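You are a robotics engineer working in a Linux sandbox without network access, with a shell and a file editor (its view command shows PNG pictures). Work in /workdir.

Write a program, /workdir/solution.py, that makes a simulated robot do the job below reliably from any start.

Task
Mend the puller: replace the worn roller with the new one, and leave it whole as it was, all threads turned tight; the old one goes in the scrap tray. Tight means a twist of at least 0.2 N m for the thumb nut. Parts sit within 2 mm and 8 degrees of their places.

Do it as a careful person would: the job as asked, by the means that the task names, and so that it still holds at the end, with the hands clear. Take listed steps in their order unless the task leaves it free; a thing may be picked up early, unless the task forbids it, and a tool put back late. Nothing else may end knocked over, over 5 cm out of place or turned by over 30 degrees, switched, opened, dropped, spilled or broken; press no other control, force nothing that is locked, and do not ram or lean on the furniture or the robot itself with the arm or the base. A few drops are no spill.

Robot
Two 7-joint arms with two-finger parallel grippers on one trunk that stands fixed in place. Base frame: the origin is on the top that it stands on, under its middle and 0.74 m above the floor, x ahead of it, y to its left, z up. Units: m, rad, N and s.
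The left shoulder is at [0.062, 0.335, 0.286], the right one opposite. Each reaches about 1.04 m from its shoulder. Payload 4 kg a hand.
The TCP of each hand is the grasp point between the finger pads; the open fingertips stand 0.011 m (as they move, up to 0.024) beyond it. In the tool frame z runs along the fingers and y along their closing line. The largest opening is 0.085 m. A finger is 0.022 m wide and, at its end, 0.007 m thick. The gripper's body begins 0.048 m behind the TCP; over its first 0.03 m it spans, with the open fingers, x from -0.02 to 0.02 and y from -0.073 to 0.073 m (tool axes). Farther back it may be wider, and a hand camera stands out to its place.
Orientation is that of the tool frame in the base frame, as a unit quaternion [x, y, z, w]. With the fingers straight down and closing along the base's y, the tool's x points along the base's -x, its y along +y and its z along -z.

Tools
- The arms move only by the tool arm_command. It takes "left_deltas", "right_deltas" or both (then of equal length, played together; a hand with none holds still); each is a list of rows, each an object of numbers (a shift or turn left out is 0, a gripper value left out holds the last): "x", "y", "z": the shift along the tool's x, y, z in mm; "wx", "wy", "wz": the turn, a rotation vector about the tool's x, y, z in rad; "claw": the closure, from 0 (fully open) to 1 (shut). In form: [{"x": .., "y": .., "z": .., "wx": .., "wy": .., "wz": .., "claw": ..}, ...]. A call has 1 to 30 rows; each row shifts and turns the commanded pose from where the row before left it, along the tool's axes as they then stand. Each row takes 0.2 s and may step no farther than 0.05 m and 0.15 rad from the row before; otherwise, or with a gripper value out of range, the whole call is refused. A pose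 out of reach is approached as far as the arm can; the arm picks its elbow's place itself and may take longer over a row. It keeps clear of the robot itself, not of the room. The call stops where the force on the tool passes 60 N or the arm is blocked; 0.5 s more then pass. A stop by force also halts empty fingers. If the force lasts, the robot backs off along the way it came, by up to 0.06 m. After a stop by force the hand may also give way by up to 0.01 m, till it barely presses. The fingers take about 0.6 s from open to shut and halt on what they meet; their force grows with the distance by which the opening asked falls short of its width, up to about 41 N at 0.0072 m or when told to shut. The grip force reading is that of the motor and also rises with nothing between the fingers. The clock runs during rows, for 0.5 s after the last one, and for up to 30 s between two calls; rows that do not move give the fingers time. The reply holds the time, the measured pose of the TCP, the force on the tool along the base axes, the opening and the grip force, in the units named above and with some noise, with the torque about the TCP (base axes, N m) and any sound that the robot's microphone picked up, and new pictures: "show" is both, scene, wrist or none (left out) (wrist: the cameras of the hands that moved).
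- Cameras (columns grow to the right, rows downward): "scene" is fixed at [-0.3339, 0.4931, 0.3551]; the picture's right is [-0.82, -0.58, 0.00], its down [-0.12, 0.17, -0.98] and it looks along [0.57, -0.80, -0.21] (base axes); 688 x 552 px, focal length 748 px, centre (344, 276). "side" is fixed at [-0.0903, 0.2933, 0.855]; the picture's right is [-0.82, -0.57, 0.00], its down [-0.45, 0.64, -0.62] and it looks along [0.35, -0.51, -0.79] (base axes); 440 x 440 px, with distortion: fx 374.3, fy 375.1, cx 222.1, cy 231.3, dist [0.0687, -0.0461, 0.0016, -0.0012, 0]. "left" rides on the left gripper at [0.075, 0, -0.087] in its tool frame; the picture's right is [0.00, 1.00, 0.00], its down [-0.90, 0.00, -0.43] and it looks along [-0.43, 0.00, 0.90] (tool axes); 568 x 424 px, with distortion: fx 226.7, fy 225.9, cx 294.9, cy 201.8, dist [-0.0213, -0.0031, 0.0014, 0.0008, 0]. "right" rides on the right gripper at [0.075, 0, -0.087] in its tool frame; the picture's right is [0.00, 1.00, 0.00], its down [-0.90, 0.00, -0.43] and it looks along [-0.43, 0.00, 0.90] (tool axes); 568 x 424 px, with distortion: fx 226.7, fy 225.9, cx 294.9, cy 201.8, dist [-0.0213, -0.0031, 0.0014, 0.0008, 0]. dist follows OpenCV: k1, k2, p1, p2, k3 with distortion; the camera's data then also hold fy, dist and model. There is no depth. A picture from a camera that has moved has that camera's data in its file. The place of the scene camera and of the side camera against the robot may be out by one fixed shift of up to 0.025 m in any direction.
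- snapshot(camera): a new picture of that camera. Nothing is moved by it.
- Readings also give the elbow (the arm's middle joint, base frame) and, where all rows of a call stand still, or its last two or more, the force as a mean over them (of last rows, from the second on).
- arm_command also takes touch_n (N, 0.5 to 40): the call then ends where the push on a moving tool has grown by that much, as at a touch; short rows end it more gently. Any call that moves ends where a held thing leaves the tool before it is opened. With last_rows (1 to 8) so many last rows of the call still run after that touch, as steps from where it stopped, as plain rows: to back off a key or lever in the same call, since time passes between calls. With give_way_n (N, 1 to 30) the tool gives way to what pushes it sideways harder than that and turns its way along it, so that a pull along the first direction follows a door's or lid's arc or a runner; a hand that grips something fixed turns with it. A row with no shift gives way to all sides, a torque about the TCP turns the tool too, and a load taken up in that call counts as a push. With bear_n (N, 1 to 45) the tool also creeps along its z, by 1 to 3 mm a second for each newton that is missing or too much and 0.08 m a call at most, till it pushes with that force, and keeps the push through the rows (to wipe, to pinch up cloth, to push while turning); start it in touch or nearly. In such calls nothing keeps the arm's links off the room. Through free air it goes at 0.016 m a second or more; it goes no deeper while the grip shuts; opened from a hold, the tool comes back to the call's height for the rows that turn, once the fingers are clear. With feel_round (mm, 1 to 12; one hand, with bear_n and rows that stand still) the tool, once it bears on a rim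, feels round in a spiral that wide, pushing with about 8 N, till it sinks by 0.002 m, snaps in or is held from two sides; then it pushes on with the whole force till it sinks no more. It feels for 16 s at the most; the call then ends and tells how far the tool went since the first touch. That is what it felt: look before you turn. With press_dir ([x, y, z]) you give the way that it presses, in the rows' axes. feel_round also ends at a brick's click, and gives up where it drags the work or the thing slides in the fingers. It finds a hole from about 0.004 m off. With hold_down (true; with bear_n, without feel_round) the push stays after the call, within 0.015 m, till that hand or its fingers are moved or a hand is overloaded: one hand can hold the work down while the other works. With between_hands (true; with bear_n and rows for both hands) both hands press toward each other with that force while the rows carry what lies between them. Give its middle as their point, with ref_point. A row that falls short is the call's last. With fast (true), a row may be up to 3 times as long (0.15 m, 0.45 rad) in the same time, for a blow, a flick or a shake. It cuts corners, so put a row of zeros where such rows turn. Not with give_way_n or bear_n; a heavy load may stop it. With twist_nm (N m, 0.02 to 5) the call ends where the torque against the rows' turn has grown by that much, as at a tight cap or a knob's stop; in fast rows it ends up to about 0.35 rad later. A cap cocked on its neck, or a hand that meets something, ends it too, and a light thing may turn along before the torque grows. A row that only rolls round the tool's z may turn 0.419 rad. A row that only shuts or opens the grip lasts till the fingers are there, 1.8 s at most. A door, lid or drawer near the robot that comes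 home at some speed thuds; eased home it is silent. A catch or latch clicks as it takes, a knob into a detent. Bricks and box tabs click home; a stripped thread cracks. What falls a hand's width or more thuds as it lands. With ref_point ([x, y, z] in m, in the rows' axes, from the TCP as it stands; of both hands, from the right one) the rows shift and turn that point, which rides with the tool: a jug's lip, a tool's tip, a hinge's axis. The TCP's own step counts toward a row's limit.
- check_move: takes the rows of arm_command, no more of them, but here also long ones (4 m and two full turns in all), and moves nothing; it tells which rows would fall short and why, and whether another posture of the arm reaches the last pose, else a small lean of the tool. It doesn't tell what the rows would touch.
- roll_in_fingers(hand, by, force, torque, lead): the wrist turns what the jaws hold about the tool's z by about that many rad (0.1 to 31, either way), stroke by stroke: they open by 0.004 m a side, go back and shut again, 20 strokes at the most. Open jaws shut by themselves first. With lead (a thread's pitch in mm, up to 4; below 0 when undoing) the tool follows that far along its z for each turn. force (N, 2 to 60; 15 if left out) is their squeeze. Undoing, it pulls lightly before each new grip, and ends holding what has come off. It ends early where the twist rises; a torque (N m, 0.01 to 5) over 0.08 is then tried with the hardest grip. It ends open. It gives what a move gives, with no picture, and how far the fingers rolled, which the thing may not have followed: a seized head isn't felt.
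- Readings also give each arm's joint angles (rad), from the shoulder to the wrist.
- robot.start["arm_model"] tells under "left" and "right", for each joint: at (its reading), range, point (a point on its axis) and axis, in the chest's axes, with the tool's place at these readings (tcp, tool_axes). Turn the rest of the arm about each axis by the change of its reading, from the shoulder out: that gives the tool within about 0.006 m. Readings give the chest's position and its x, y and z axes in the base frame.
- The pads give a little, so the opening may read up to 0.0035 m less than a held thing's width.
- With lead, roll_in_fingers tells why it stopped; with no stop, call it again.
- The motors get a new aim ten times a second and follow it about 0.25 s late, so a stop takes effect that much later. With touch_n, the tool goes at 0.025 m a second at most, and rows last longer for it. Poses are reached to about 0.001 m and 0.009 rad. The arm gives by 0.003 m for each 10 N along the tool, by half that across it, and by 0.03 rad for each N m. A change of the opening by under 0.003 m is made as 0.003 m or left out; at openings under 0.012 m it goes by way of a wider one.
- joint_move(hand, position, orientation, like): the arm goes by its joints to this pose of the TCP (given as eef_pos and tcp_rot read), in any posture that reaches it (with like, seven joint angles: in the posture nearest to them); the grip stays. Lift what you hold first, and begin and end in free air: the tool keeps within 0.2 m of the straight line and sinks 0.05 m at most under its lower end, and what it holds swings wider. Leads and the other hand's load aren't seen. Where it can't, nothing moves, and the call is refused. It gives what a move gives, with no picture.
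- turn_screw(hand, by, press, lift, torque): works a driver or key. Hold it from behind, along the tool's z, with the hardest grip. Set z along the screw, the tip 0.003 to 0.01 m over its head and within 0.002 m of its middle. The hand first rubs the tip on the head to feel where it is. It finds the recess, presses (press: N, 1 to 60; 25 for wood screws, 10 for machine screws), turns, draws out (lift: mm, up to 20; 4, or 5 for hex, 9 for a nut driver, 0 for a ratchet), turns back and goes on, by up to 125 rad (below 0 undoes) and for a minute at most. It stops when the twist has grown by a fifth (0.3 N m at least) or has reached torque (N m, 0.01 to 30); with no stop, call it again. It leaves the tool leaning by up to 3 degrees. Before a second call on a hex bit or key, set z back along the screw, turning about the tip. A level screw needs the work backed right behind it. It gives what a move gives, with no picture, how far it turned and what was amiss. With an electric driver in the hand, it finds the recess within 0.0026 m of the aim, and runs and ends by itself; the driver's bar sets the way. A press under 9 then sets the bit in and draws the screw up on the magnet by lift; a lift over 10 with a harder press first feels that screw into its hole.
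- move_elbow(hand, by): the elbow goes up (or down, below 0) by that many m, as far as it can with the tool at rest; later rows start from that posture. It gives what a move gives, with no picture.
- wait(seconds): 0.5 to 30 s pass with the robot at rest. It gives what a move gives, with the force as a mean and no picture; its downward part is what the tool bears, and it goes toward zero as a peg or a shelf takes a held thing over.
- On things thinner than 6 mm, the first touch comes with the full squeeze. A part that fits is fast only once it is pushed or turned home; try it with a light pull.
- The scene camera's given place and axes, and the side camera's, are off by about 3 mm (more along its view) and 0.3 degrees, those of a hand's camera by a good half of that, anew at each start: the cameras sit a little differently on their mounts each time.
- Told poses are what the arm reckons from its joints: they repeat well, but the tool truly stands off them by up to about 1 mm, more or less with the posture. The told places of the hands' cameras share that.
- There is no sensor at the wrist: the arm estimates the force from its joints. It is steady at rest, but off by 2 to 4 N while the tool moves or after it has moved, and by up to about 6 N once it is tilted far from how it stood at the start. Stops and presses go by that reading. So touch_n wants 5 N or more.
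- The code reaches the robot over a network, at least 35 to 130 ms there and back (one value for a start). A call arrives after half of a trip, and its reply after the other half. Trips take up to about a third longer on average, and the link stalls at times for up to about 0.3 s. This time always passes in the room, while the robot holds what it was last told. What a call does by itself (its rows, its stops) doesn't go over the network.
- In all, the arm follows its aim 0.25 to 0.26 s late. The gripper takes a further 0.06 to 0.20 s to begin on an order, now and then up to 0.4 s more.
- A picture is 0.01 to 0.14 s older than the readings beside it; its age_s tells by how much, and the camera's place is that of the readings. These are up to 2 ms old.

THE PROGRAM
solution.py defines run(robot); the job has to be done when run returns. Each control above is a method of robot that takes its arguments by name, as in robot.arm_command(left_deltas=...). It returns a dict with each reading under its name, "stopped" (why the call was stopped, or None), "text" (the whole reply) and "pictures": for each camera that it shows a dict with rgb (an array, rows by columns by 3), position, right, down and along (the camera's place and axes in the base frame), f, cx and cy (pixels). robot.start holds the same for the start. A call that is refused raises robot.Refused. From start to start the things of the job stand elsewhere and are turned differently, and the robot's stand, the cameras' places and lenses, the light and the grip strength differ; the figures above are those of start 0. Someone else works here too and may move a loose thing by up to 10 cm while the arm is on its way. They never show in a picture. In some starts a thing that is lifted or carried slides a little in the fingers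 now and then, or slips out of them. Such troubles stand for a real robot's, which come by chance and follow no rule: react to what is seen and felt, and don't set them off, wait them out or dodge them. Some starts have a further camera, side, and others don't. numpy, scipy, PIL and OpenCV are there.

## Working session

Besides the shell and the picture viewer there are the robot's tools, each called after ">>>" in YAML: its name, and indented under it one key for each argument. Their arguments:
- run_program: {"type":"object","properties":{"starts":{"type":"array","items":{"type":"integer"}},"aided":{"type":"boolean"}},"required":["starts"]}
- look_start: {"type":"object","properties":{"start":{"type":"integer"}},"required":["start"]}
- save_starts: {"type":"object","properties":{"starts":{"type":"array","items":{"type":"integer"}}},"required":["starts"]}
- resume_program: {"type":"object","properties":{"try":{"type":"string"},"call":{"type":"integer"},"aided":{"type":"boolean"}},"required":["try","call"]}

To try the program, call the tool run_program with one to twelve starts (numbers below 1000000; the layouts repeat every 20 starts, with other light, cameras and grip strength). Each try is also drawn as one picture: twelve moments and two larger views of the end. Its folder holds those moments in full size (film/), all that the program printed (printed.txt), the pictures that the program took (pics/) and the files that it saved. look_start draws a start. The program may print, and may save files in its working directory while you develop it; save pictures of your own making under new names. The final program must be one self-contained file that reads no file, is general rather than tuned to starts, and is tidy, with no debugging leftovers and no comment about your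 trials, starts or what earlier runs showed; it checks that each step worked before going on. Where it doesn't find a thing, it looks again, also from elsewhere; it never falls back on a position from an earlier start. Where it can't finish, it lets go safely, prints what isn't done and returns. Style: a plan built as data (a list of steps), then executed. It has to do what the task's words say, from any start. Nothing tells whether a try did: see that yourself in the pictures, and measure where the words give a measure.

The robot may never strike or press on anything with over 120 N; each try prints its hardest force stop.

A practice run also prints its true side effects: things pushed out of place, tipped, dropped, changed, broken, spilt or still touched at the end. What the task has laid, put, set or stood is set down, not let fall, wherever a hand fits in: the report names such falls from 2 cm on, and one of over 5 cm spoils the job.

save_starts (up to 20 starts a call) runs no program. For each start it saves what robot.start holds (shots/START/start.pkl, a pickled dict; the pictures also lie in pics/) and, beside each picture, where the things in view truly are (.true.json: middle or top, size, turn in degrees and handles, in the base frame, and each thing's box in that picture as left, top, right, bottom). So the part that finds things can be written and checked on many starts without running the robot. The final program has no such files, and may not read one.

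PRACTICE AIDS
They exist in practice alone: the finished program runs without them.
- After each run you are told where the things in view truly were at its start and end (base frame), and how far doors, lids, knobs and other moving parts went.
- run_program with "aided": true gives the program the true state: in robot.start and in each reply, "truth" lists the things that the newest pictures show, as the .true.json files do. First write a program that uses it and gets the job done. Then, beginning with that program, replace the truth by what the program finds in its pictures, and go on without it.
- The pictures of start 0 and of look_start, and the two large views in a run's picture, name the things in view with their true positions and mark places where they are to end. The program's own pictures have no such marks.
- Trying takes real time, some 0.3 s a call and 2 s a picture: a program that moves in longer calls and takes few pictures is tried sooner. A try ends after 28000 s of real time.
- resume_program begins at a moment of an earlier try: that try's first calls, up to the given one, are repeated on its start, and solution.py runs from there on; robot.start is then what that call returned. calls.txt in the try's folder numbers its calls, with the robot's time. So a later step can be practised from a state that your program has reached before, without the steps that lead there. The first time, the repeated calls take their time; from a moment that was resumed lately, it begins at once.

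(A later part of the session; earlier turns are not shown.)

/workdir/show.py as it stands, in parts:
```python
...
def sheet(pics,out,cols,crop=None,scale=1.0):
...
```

```bash
cd /workdir; ls; cat lib0.py
```

```text
kin.py
lib0.py
montage.py
pics
runs
shots
show.py
solution.py
start0
v
import numpy as np, pickle, json, cv2
from scipy.spatial.transform import Rotation as Rot
np.set_printoptions(suppress=True,linewidth=200)
DOWN = Rot.from_quat([0,1,0,0]).as_matrix()
def down(yaw=0.0):
    return Rot.from_euler('z',yaw).as_matrix() @ DOWN
Y=-np.pi/2
LOG=[]
def claw_of(w): return float(np.clip(1-w/0.0853,0,1))
class Abort(Exception): pass
class Arm:
    def __init__(s, robot, hand, yaw=0.0):
        s.r=robot; s.h=hand; s.side=1 if hand=='left' else -1; s.yaw=yaw
        s.take(robot.start if hand+'_eef_pos' in robot.start else robot.wait(seconds=0.5)); s.sync()
    def take(s, rep):
        s.rep=rep; s.p=np.array(rep[s.h+'_eef_pos']); s.R=Rot.from_quat(rep[s.h+'_tcp_rot']).as_matrix(); s.F=np.array(rep[s.h+'_force']); s.M=np.array(rep[s.h+'_moment']); s.op=rep[s.h+'_opening']; return rep
    def sync(s):
        s.cp=s.p.copy(); s.cR=s.R.copy(); s.n=1
        y=np.arctan2(-s.R[1,0],-s.R[0,0]); s.yaw+= (y-s.yaw+np.pi)%(2*np.pi)-np.pi
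    def like(s,p,yaw):
        d=np.array([p[0]-0.06,p[1]-0.33*s.side]); az=np.arctan2(d[1],d[0]); r=np.hypot(*d); h=p[2]+0.309-0.286
        a,b=0.4208,0.3143; D=np.hypot(r,h); q4=np.arccos(np.clip((D*D-a*a-b*b)/(2*a*b),-1,1))
        q2=np.arctan2(r,h)-np.arctan2(b*np.sin(q4),a+b*np.cos(q4))
        q7=(yaw+np.pi-az+np.pi)%(2*np.pi)-np.pi
        return [float(v) for v in (-s.side*az,q2,0,q4,0,np.pi-q2-q4,-s.side*q7)]
    def joint(s,p,yaw):
        s.take(s.r.joint_move(hand=s.h,position=[float(v) for v in p],orientation=Rot.from_matrix(down(yaw)).as_quat().tolist(),like=s.like(p,yaw)))
        s.yaw=yaw; s.sync(); s.say('joint',np.array(p),down(yaw)); print(s.rep[s.h+'_joint angles'],np.round(s.like(p,yaw),2))
    def rows(s, p, yaw, step=0.04, turn=0.14, claw=None):
        n=max(1,int(np.ceil(np.linalg.norm(p-s.cp)/step-1e-6)),int(np.ceil(abs(yaw-s.yaw)/turn-1e-6)))
        out=[]; Ri=s.cR; pi=s.cp.copy()
        for i in range(n):
            Rn=down(s.yaw+(yaw-s.yaw)*(i+1)/n)
            rv=np.round(Rot.from_matrix(Ri.T@Rn).as_rotvec(),3)
            d=np.round(Ri.T@(s.cp+(p-s.cp)*(i+1)/n-pi)*1000,1)
            row=dict(x=d[0],y=d[1],z=d[2],wx=rv[0],wy=rv[1],wz=rv[2])
            if claw is not None: row['claw']=claw
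            out.append({k:float(v) for k,v in row.items()}); pi=pi+Ri@d/1000; Ri=Ri@Rot.from_rotvec(rv).as_matrix()
        return out
    def roll(s,yaw,turn=0.4,pre=[],post=[],tag='roll',**kw):
        n=int(np.ceil(abs(yaw-s.yaw)/turn)); w=round((s.yaw-yaw)/n,3)
        s.take(s.r.arm_command(**{s.h+'_deltas':pre+[{'wz':w}]*n+post},**kw))
        s.yaw-=n*w; s.cR=s.cR@Rot.from_rotvec([0,0,n*w]).as_matrix(); s.cp=s.cp+s.cR[:,2]*sum(r.get('z',0) for r in pre+post)/1000
        if tag: s.say(tag,s.cp,s.cR)
        if s.rep['stopped']: s.sync()
    def say(s,tag,p=None,R=None):
        rep=s.rep
        e='' if p is None else f"err {np.round((s.p-p)*1000,1)} rot {np.round(Rot.from_matrix(s.R@R.T).as_rotvec()*1000)}"
        print(s.h[0],tag,np.round(s.p*1000,1),e,'F',rep[s.h+'_force'],'M',rep[s.h+'_moment'],'op',rep[s.h+'_opening'],'g',rep[s.h+'_grasp_force'],'q7',rep[s.h+'_joint angles'][6],rep['stopped'] or '','t',rep['t'],rep.get('sound',''))
    def go(s,p,yaw=None,step=0.04,turn=0.14,claw=None,still=0,quiet=False,free=True,tag='go',**kw):
        p=np.array(p,float); yaw=s.yaw if yaw is None else yaw; R=down(yaw)
        rows=s.rows(p,yaw,step,turn,claw=claw)+[{'x':0.0}]*still
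        for i in range(0,len(rows),30):
            rep=s.r.arm_command(**{s.h+'_deltas':rows[i:i+30]},**kw)
            if rep['stopped']: break
        s.take(rep); s.cp=p.copy(); s.cR=R.copy(); s.yaw=yaw
        if not quiet: s.say(tag,p,R)
        if rep['stopped'] or 'bear_n' in kw:
            s.sync()
            if not kw: raise Abort(rep['text'])
        elif free:
            if np.linalg.norm(s.p-p)>0.004 or Rot.from_matrix(s.R@R.T).magnitude()>0.04: s.say('SHORT',p,R); raise Abort(rep['text'])
            s.n+=1; a=max(1/s.n,0.15); s.cp+=a*(s.p-s.cp); s.cR=Rot.from_rotvec(a*Rot.from_matrix(s.R@s.cR.T).as_rotvec()).as_matrix()@s.cR
        return rep
    def claw(s,c,quiet=False):
        s.take(s.r.arm_command(**{s.h+'_deltas':[{'claw':float(c)}]}))
        if not quiet: s.say(f'claw{c:.3f}')
    def snap(s,tag):
        r=s.r.snapshot(camera=s.h); pic=dict(r['pictures'][s.h]); pic.update(tag=tag,p=s.p,R=s.R,truth=r.get('truth'),rep={k:v for k,v in s.rep.items() if k!='pictures'}); LOG.append(pic)
        return r
def dump(name='log.pkl'): pickle.dump(LOG,open(name,'wb'))
def extra(rep):
    print('   TEXT:',' | '.join(l for l in rep['text'].split('\n') if not l.startswith(('left_','right_','chest','t:'))))
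def tr(r,name): return [(t['centre'],t['yaw'],t['tilt']) for t in r['truth'] if t['name']==name]
def tip(w): return 0.011+(np.sqrt(0.05714**2-(w/2-0.0049)**2)-0.04304)*0.93
# name, y offset, width, foot, top, grip depth, park xy
PARTS=[('thumb nut',-0.06,0.026,0.075,0.090,0.012,(0.29,0.165)),
       ('thumb nut',0.06,0.026,0.075,0.090,0.012,(0.29,0.21)),
       ('gear cover',0,0.044,0.067,0.075,0.0065,(0.125,0.10)),
       ('spacer',-0.06,0.016,0.053,0.067,0.011,(0.36,0.165)),
       ('spacer',0.06,0.016,0.053,0.067,0.011,(0.36,0.21)),
       ('small gear',-0.017,0.026,0.053,0.063,0.008,(0.21,0.165)),
       ('large gear',0.015,0.036,0.053,0.063,0.008,(0.21,0.215)),
       ('bearing plate',0,0.044,0.045,0.053,0.0065,(0.195,0.04)),
       ('worn roller',0.015,0.036,0.014,0.044,0.018,(0.36,-0.131))]
```

```bash
cd /workdir; cat kin.py; cat show.py; cat montage.py; ls runs; ls runs/007_start5 | head; ls shots/0; cat solution.py | tail -50
```

```text
import numpy as np,pickle
from scipy.spatial.transform import Rotation as Rot
np.set_printoptions(suppress=True,linewidth=200,precision=3)
def fk(m,q,chest=np.array([0,0,0.2858])):
    R=np.eye(3);t=np.zeros(3);pts=[];axs=[]
    for a,p,ax,qi in zip(m['at'],m['point'],m['axis'],q):
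        p=R@np.array(p)+t; ax=R@np.array(ax); ax/=np.linalg.norm(ax)
        pts.append(p+chest);axs.append(ax)
        Q=Rot.from_rotvec(ax*(qi-a)).as_matrix()
        R=Q@R; t=Q@(t-p)+p
    return R@np.array(m['tcp'])+t+chest, R@np.array(m['tool_axes']).T, np.array(pts),np.array(axs)
if __name__=='__main__':
  for s in range(20):
    d=pickle.load(open(f'shots/{s}/start.pkl','rb'))
    print(s,np.array(d['left_joint angles']),np.array(d['right_joint angles']),np.array(d['right_elbow']))
  for h in ('left','right'):
    m=d['arm_model'][h]
    p,R,pts,axs=fk(m,np.zeros(7)); print(h,p,'\n',R,'\n',np.c_[pts,axs]*1000)
import pickle,sys,cv2,numpy as np
def sheet(pics,out,cols,crop=None,scale=1.0):
    ims=[]
    for p in pics:
        im=p['rgb'][:,:,::-1]
        if crop: im=im[crop[1]:crop[3],crop[0]:crop[2]]
        im=cv2.resize(im,None,fx=scale,fy=scale,interpolation=cv2.INTER_CUBIC).copy()
        cv2.putText(im,str(p.get('tag','')),(4,14),cv2.FONT_HERSHEY_SIMPLEX,0.5,(255,0,255),1); ims.append(im)
    while len(ims)%cols: ims.append(np.zeros_like(ims[0]))
    cv2.imwrite(out,np.vstack([np.hstack(ims[i:i+cols]) for i in range(0,len(ims),cols)]))
import sys
from PIL import Image
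def mont(files,out,cols,scale=1):
    ims=[Image.open(f).convert('RGB') for f in files]
    ims=[i.resize((int(i.width*scale),int(i.height*scale)),Image.LANCZOS) for i in ims]
    w=max(i.width for i in ims);h=max(i.height for i in ims)
    rows=(len(ims)+cols-1)//cols
    M=Image.new('RGB',(w*cols,h*rows))
    for k,i in enumerate(ims): M.paste(i,((k%cols)*w,(k//cols)*h))
    M.save(out)
if __name__=='__main__':
    mont(sys.argv[4:],sys.argv[1],int(sys.argv[2]),float(sys.argv[3]))
002_start5
003_start5
004_start5
005_start5
006_start5
007_start5
008_start5
009_start20
009_start21
009_start22
009_start23
010_start24
010_start25
010_start26
010_start27
010_start28
010_start29
010_start30
010_start31
010_start32
010_start34
010_start35
010_start36
calls.txt
film
film.png
log.pkl
pics
printed.txt
solution.py
pics
start.pkl
        for i in range(0,len(rows),30):
            rep=s.r.arm_command(**{s.h+'_deltas':rows[i:i+30]},**kw)
            if rep['stopped']: break
        s.take(rep); s.cp=p.copy(); s.cR=R.copy(); s.yaw=yaw
        if not quiet: s.say(tag,p,R)
        if rep['stopped'] or 'bear_n' in kw:
            s.sync()
            if not kw: raise Abort(rep['text'])
        elif free:
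            if np.linalg.norm(s.p-p)>0.004 or Rot.from_matrix(s.R@R.T).magnitude()>0.04: s.say('SHORT',p,R); raise Abort(rep['text'])
            s.n+=1; a=max(1/s.n,0.15); s.cp+=a*(s.p-s.cp); s.cR=Rot.from_rotvec(a*Rot.from_matrix(s.R@s.cR.T).as_rotvec()).as_matrix()@s.cR
        return rep
    def claw(s,c,quiet=False):
        s.take(s.r.arm_command(**{s.h+'_deltas':[{'claw':float(c)}]}))
        if not quiet: s.say(f'claw{c:.3f}')
    def snap(s,tag):
        r=s.r.snapshot(camera=s.h); pic=dict(r['pictures'][s.h]); pic.update(tag=tag,p=s.p,R=s.R,truth=r.get('truth'),rep={k:v for k,v in s.rep.items() if k!='pictures'}); LOG.append(pic)
        return r
def dump(name='log.pkl'): pickle.dump(LOG,open(name,'wb'))
def extra(rep):
    print('   TEXT:',' | '.join(l for l in rep['text'].split('\n') if not l.startswith(('left_','right_','chest','t:'))))
def tr(r,name): return [(t['centre'],t['yaw'],t['tilt']) for t in r['truth'] if t['name']==name]
def tip(w): return 0.011+(np.sqrt(0.05714**2-(w/2-0.0049)**2)-0.04304)*0.93
# name, y offset, width, foot, top, grip depth, park xy
PARTS=[('thumb nut',-0.06,0.026,0.075,0.090,0.012,(0.29,0.165)),
       ('thumb nut',0.06,0.026,0.075,0.090,0.012,(0.29,0.21)),
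       ('gear cover',0,0.044,0.067,0.075,0.0065,(0.125,0.10)),
       ('spacer',-0.06,0.016,0.053,0.067,0.011,(0.36,0.165)),
       ('spacer',0.06,0.016,0.053,0.067,0.011,(0.36,0.21)),
       ('small gear',-0.017,0.026,0.053,0.063,0.008,(0.21,0.165)),
       ('large gear',0.015,0.036,0.053,0.063,0.008,(0.21,0.215)),
       ('bearing plate',0,0.044,0.045,0.053,0.0065,(0.195,0.04)),
       ('worn roller',0.015,0.036,0.014,0.044,0.018,(0.36,-0.131))]
import time
def run(robot):
  t0=time.time()
  try:
    O=Arm(robot,'left'); L=Arm(robot,'right')
    O.say=L.say=lambda *a,**k:None
    O.go([O.p[0],O.p[1],0.42]); O.joint([0.40,0.45,0.42],0.9)
    L.go([L.p[0],L.p[1],0.42]); L.joint([0.30,-0.20,0.38],Y)
    c=None
    for p in ([0.30,-0.20,0.33],[0.24,-0.02,0.33],[0.24,0.17,0.33]):
        L.go(p,Y,still=1); r=L.snap('survey')
        if tr(r,'gear cover'): c=tr(r,'gear cover')[0][0]
    L.go([c[0],c[1],0.2],Y)
    for y,dy,z in ((-90,0,0.19),(-90,-0.04,0.125),(-180,0,0.125),(-270,0.04,0.125),(-90,0.0,0.125)):
        L.go([c[0],c[1]+dy,z],np.radians(y),still=1); L.snap(f'cal')
  except Abort as e: print('ABORT',str(e)[-300:])
  finally: dump(); print('real',t0,time.time())
```

```bash
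cd /workdir; cat > /tmp/a.py <<'E'
import pickle,sys
sys.path.insert(0,'/workdir')
from show import sheet
L=pickle.load(open('runs/009_start20/log.pkl','rb'))
print([p['tag'] for p in L]); print(L[0].keys()); print(L[0]['rep'].keys())
sheet(L,'v/s20.png',3,scale=1.0)
for t in L[0]['truth']: print(t)
E
python3 /tmp/a.py
```

```text
['survey', 'survey', 'survey', 'cal', 'cal', 'cal', 'cal', 'cal']
dict_keys(['position', 'right', 'down', 'along', 'f', 'cx', 'cy', 'fy', 'dist', 'model', 'age_s', 'rgb', 'tag', 'p', 'R', 'truth', 'rep'])
dict_keys(['stopped', 'text', 't', 'left_eef_pos', 'left_tcp_rot', 'left_force', 'left_moment', 'left_opening', 'left_grasp_force', 'left_joint angles', 'left_elbow', 'right_eef_pos', 'right_tcp_rot', 'right_force', 'right_moment', 'right_opening', 'right_grasp_force', 'right_joint angles', 'right_elbow', "right joints allow a turn about the tool's z of", 'chest position', 'chest axes', 'truth'])
{'name': 'roller', 'centre': [0.101, -0.23, 0.015], 'size': [0.036, 0.036, 0.03], 'yaw': -30.0, 'tilt': 0, 'foot_top_z': [0.0, 0.03]}
{'name': 'knurled wheel', 'centre': [0.14, 0.008, 0.029], 'size': [0.026, 0.025, 0.03], 'yaw': -90.0, 'tilt': 0, 'foot_top_z': [0.014, 0.044]}
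{'name': 'bearing plate', 'centre': [0.14, 0.025, 0.049], 'size': [0.148, 0.044, 0.008], 'yaw': -90.0, 'tilt': 0, 'foot_top_z': [0.045, 0.053]}
{'name': 'large gear', 'centre': [0.14, 0.04, 0.058], 'size': [0.036, 0.036, 0.01], 'yaw': -90.0, 'tilt': 0, 'foot_top_z': [0.053, 0.063]}
{'name': 'gear cover', 'centre': [0.14, 0.025, 0.071], 'size': [0.148, 0.044, 0.008], 'yaw': -90.0, 'tilt': 0, 'foot_top_z': [0.067, 0.075]}
{'name': 'spacer', 'centre': [0.14, 0.085, 0.06], 'size': [0.016, 0.015, 0.014], 'yaw': -90.0, 'tilt': 0, 'foot_top_z': [0.053, 0.067]}
{'name': 'thumb nut', 'centre': [0.14, 0.085, 0.082], 'size': [0.027, 0.026, 0.015], 'yaw': -90.0, 'tilt': 0, 'foot_top_z': [0.075, 0.09]}
{'name': 'thumb nut', 'centre': [0.14, -0.035, 0.082], 'size': [0.027, 0.026, 0.015], 'yaw': -90.0, 'tilt': 0, 'foot_top_z': [0.075, 0.09]}
{'name': 'worn roller', 'centre': [0.14, 0.04, 0.029], 'size': [0.036, 0.036, 0.03], 'yaw': -90.0, 'tilt': 0, 'foot_top_z': [0.014, 0.044]}
{'name': 'scrap', 'top': [0.27, -0.29, 0.004], 'size': [0.104, 0.084], 'yaw': -90.0}
{'name': 'elastic puller leaflet', 'centre': [0.429, -0.115, 0.133], 'size': [0.42, 0.193, 0.265], 'yaw': -90.0, 'tilt': 0, 'foot_top_z': [0.0, 0.265]}
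{'name': 'scrap tray', 'centre': [0.27, -0.29, 0.014], 'size': [0.11, 0.09, 0.028], 'yaw': -90.0, 'tilt': 0, 'foot_top_z': [0.0, 0.028]}
{'name': 'tension unit leaflet', 'centre': [0.429, 0.485, 0.133], 'size': [0.42, 0.193, 0.265], 'yaw': -90.0, 'tilt': 0, 'foot_top_z': [0.0, 0.265]}
```

View /workdir/v/s20.png

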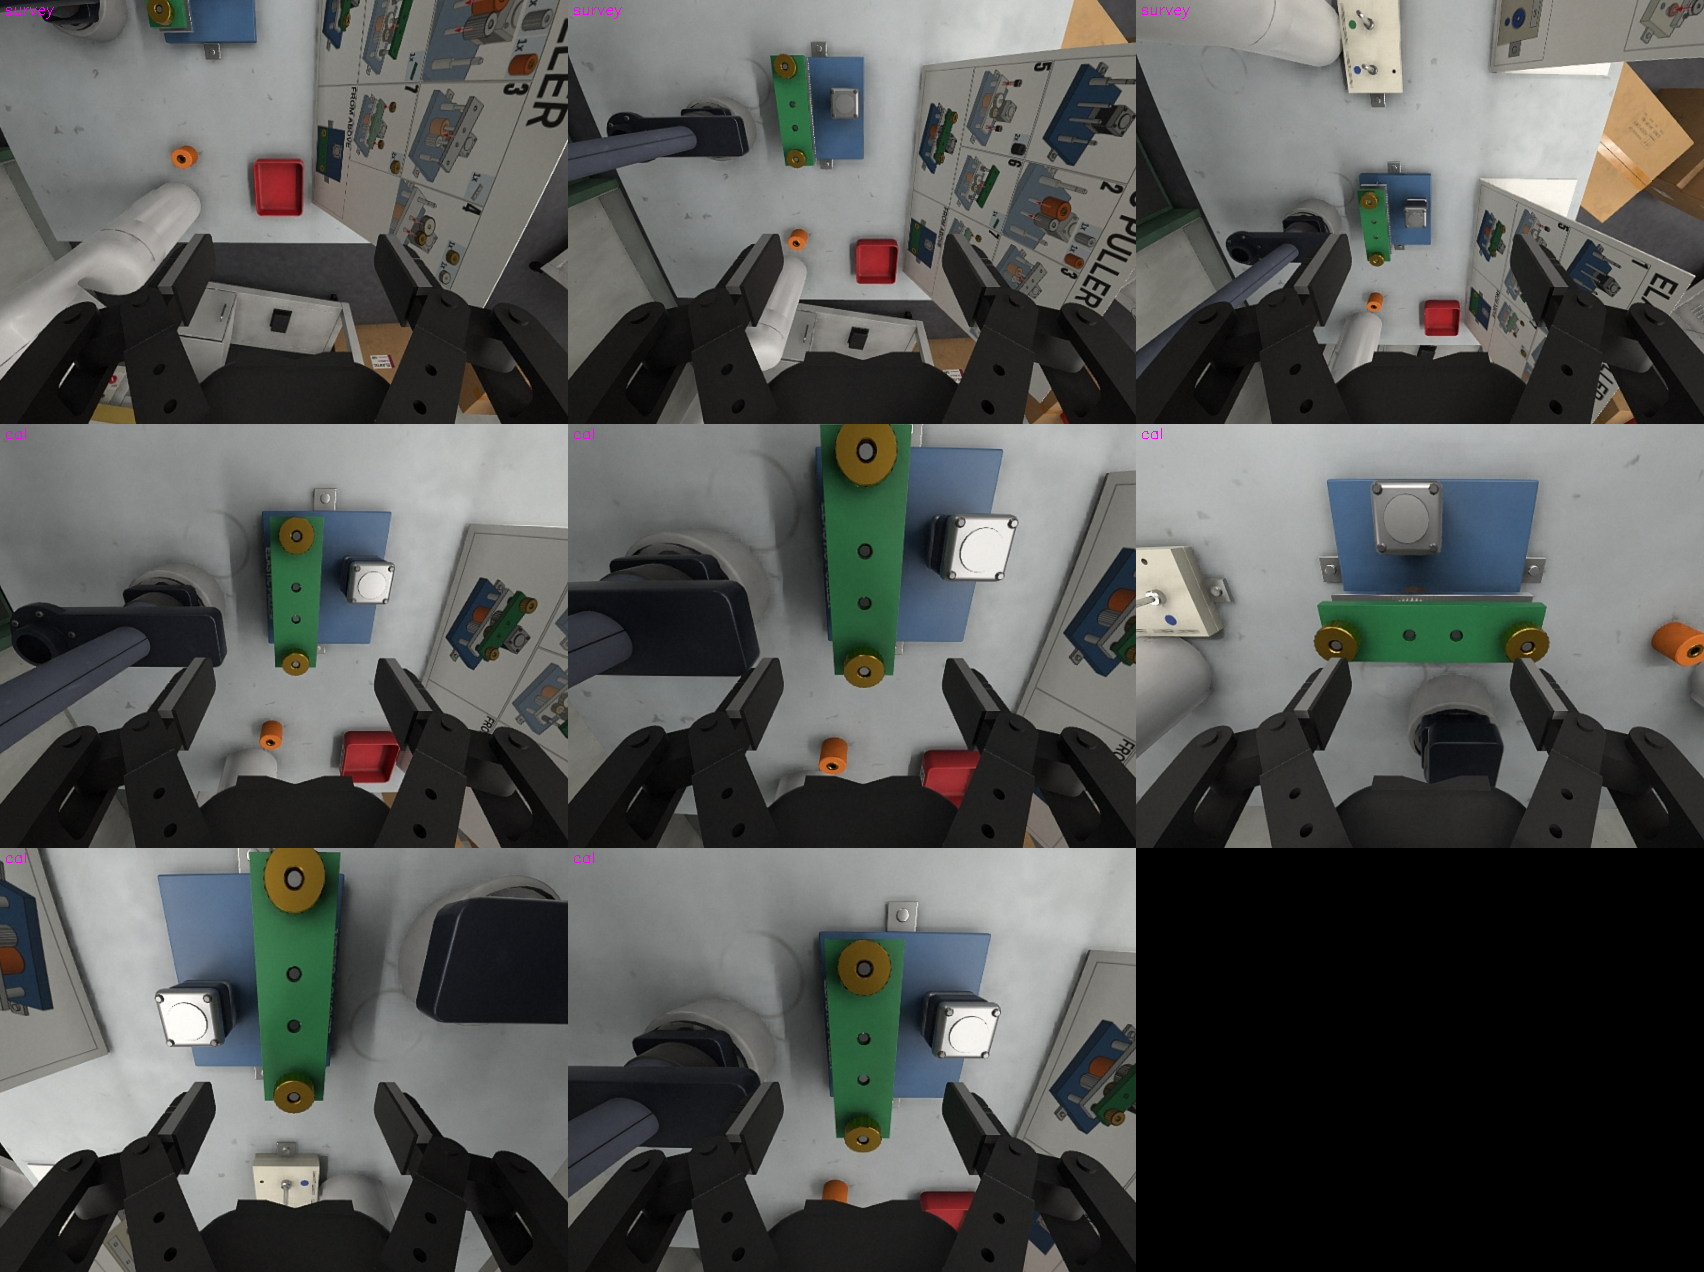

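View /workdir/start0/pics/000_scene.png

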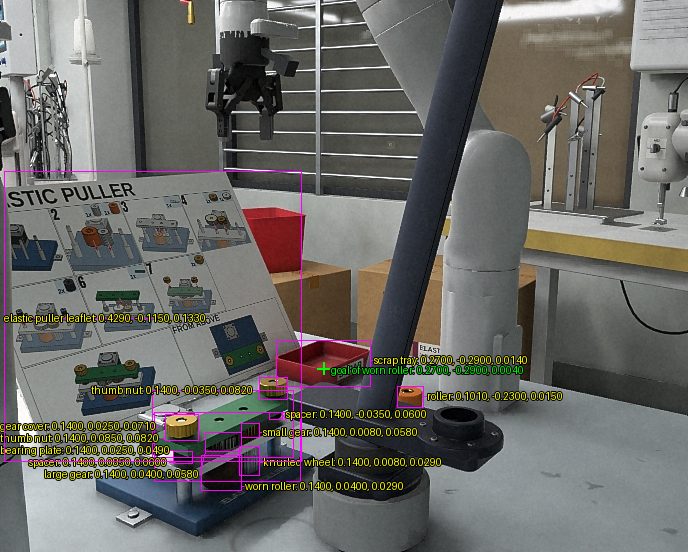

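```bash
cd /workdir; cat > /tmp/a.py <<'E'
import pickle,sys
sys.path.insert(0,'/workdir')
from show import sheet
L=pickle.load(open('runs/007_start5/log.pkl','rb'))
print([(i,p['tag']) for i,p in enumerate(L)])
sheet([p for p in L if 'lifted' in p['tag']],'v/lift.png',3,crop=(150,100,440,340),scale=2.0)
sheet([p for p in L if 'parked' in p['tag']],'v/parked.png',3,scale=1.0)
L=pickle.load(open('runs/008_start5/log.pkl','rb'))
print([(i,p['tag']) for i,p in enumerate(L)])
E
python3 /tmp/a.py
```

```text
[(0, 'hi'), (1, 'hi'), (2, 'cal-45'), (3, 'cal-135'), (4, 'cal-225'), (5, 'cal-90'), (6, 'thumb nut above'), (7, 'thumb nut around'), (8, 'pulled'), (9, 'pulled'), (10, 'thumb nut lifted'), (11, 'thumb nut over park'), (12, 'thumb nut parked'), (13, 'thumb nut above'), (14, 'thumb nut around'), (15, 'pulled'), (16, 'pulled'), (17, 'thumb nut lifted'), (18, 'thumb nut over park'), (19, 'thumb nut parked'), (20, 'gear cover above'), (21, 'gear cover around'), (22, 'gear cover grip'), (23, 'gear cover lifted'), (24, 'gear cover over park'), (25, 'gear cover parked'), (26, 'spacer above'), (27, 'spacer around'), (28, 'spacer grip'), (29, 'spacer lifted'), (30, 'spacer over park'), (31, 'spacer parked'), (32, 'spacer above'), (33, 'spacer around'), (34, 'spacer grip'), (35, 'spacer lifted'), (36, 'spacer over park'), (37, 'spacer parked'), (38, 'small gear above'), (39, 'small gear around'), (40, 'small gear grip'), (41, 'small gear lifted'), (42, 'small gear over park'), (43, 'small gear parked'), (44, 'large gear above'), (45, 'large gear around'), (46, 'large gear grip'), (47, 'large gear lifted'), (48, 'large gear over park'), (49, 'large gear parked'), (50, 'bearing plate above'), (51, 'bearing plate around'), (52, 'bearing plate grip'), (53, 'bearing plate lifted'), (54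, 'bearing plate over park'), (55, 'bearing plate parked'), (56, 'worn roller above'), (57, 'worn roller around'), (58, 'worn roller grip'), (59, 'worn roller lifted'), (60, 'worn roller over park'), (61, 'worn roller parked'), (62, 'bare'), (63, 'bare'), (64, 'bare'), (65, 'bare')]
[(0, 'roller before'), (1, 'roller hover'), (2, 'roller hover2'), (3, 'roller placed'), (4, 'bearing plate before'), (5, 'bearing plate hover'), (6, 'bearing plate hover2'), (7, 'bearing plate placed'), (8, 'large gear before'), (9, 'large gear hover'), (10, 'large gear placed'), (11, 'small gear before'), (12, 'small gear hover'), (13, 'small gear placed'), (14, 'spacer before'), (15, 'spacer hover'), (16, 'spacer hover2'), (17, 'spacer placed'), (18, 'spacer before'), (19, 'spacer hover'), (20, 'spacer placed'), (21, 'gear cover before'), (22, 'gear cover hover'), (23, 'gear cover placed'), (24, 'thumb nut before'), (25, 'thumb nut hover'), (26, 'thumb nut hover2'), (27, 'turned'), (28, 'turned'), (29, 'turned'), (30, 'turned'), (31, 'turned'), (32, 'turned'), (33, 'turned'), (34, 'turned'), (35, 'turned'), (36, 'turned'), (37, 'turned'), (38, 'turned'), (39, 'turned'), (40, 'thumb nut before'), (41, 'thumb nut hover'), (42, 'rolled'), (43, 'rolled'), (44, 'rolled'), (45, 'rolled')]
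```

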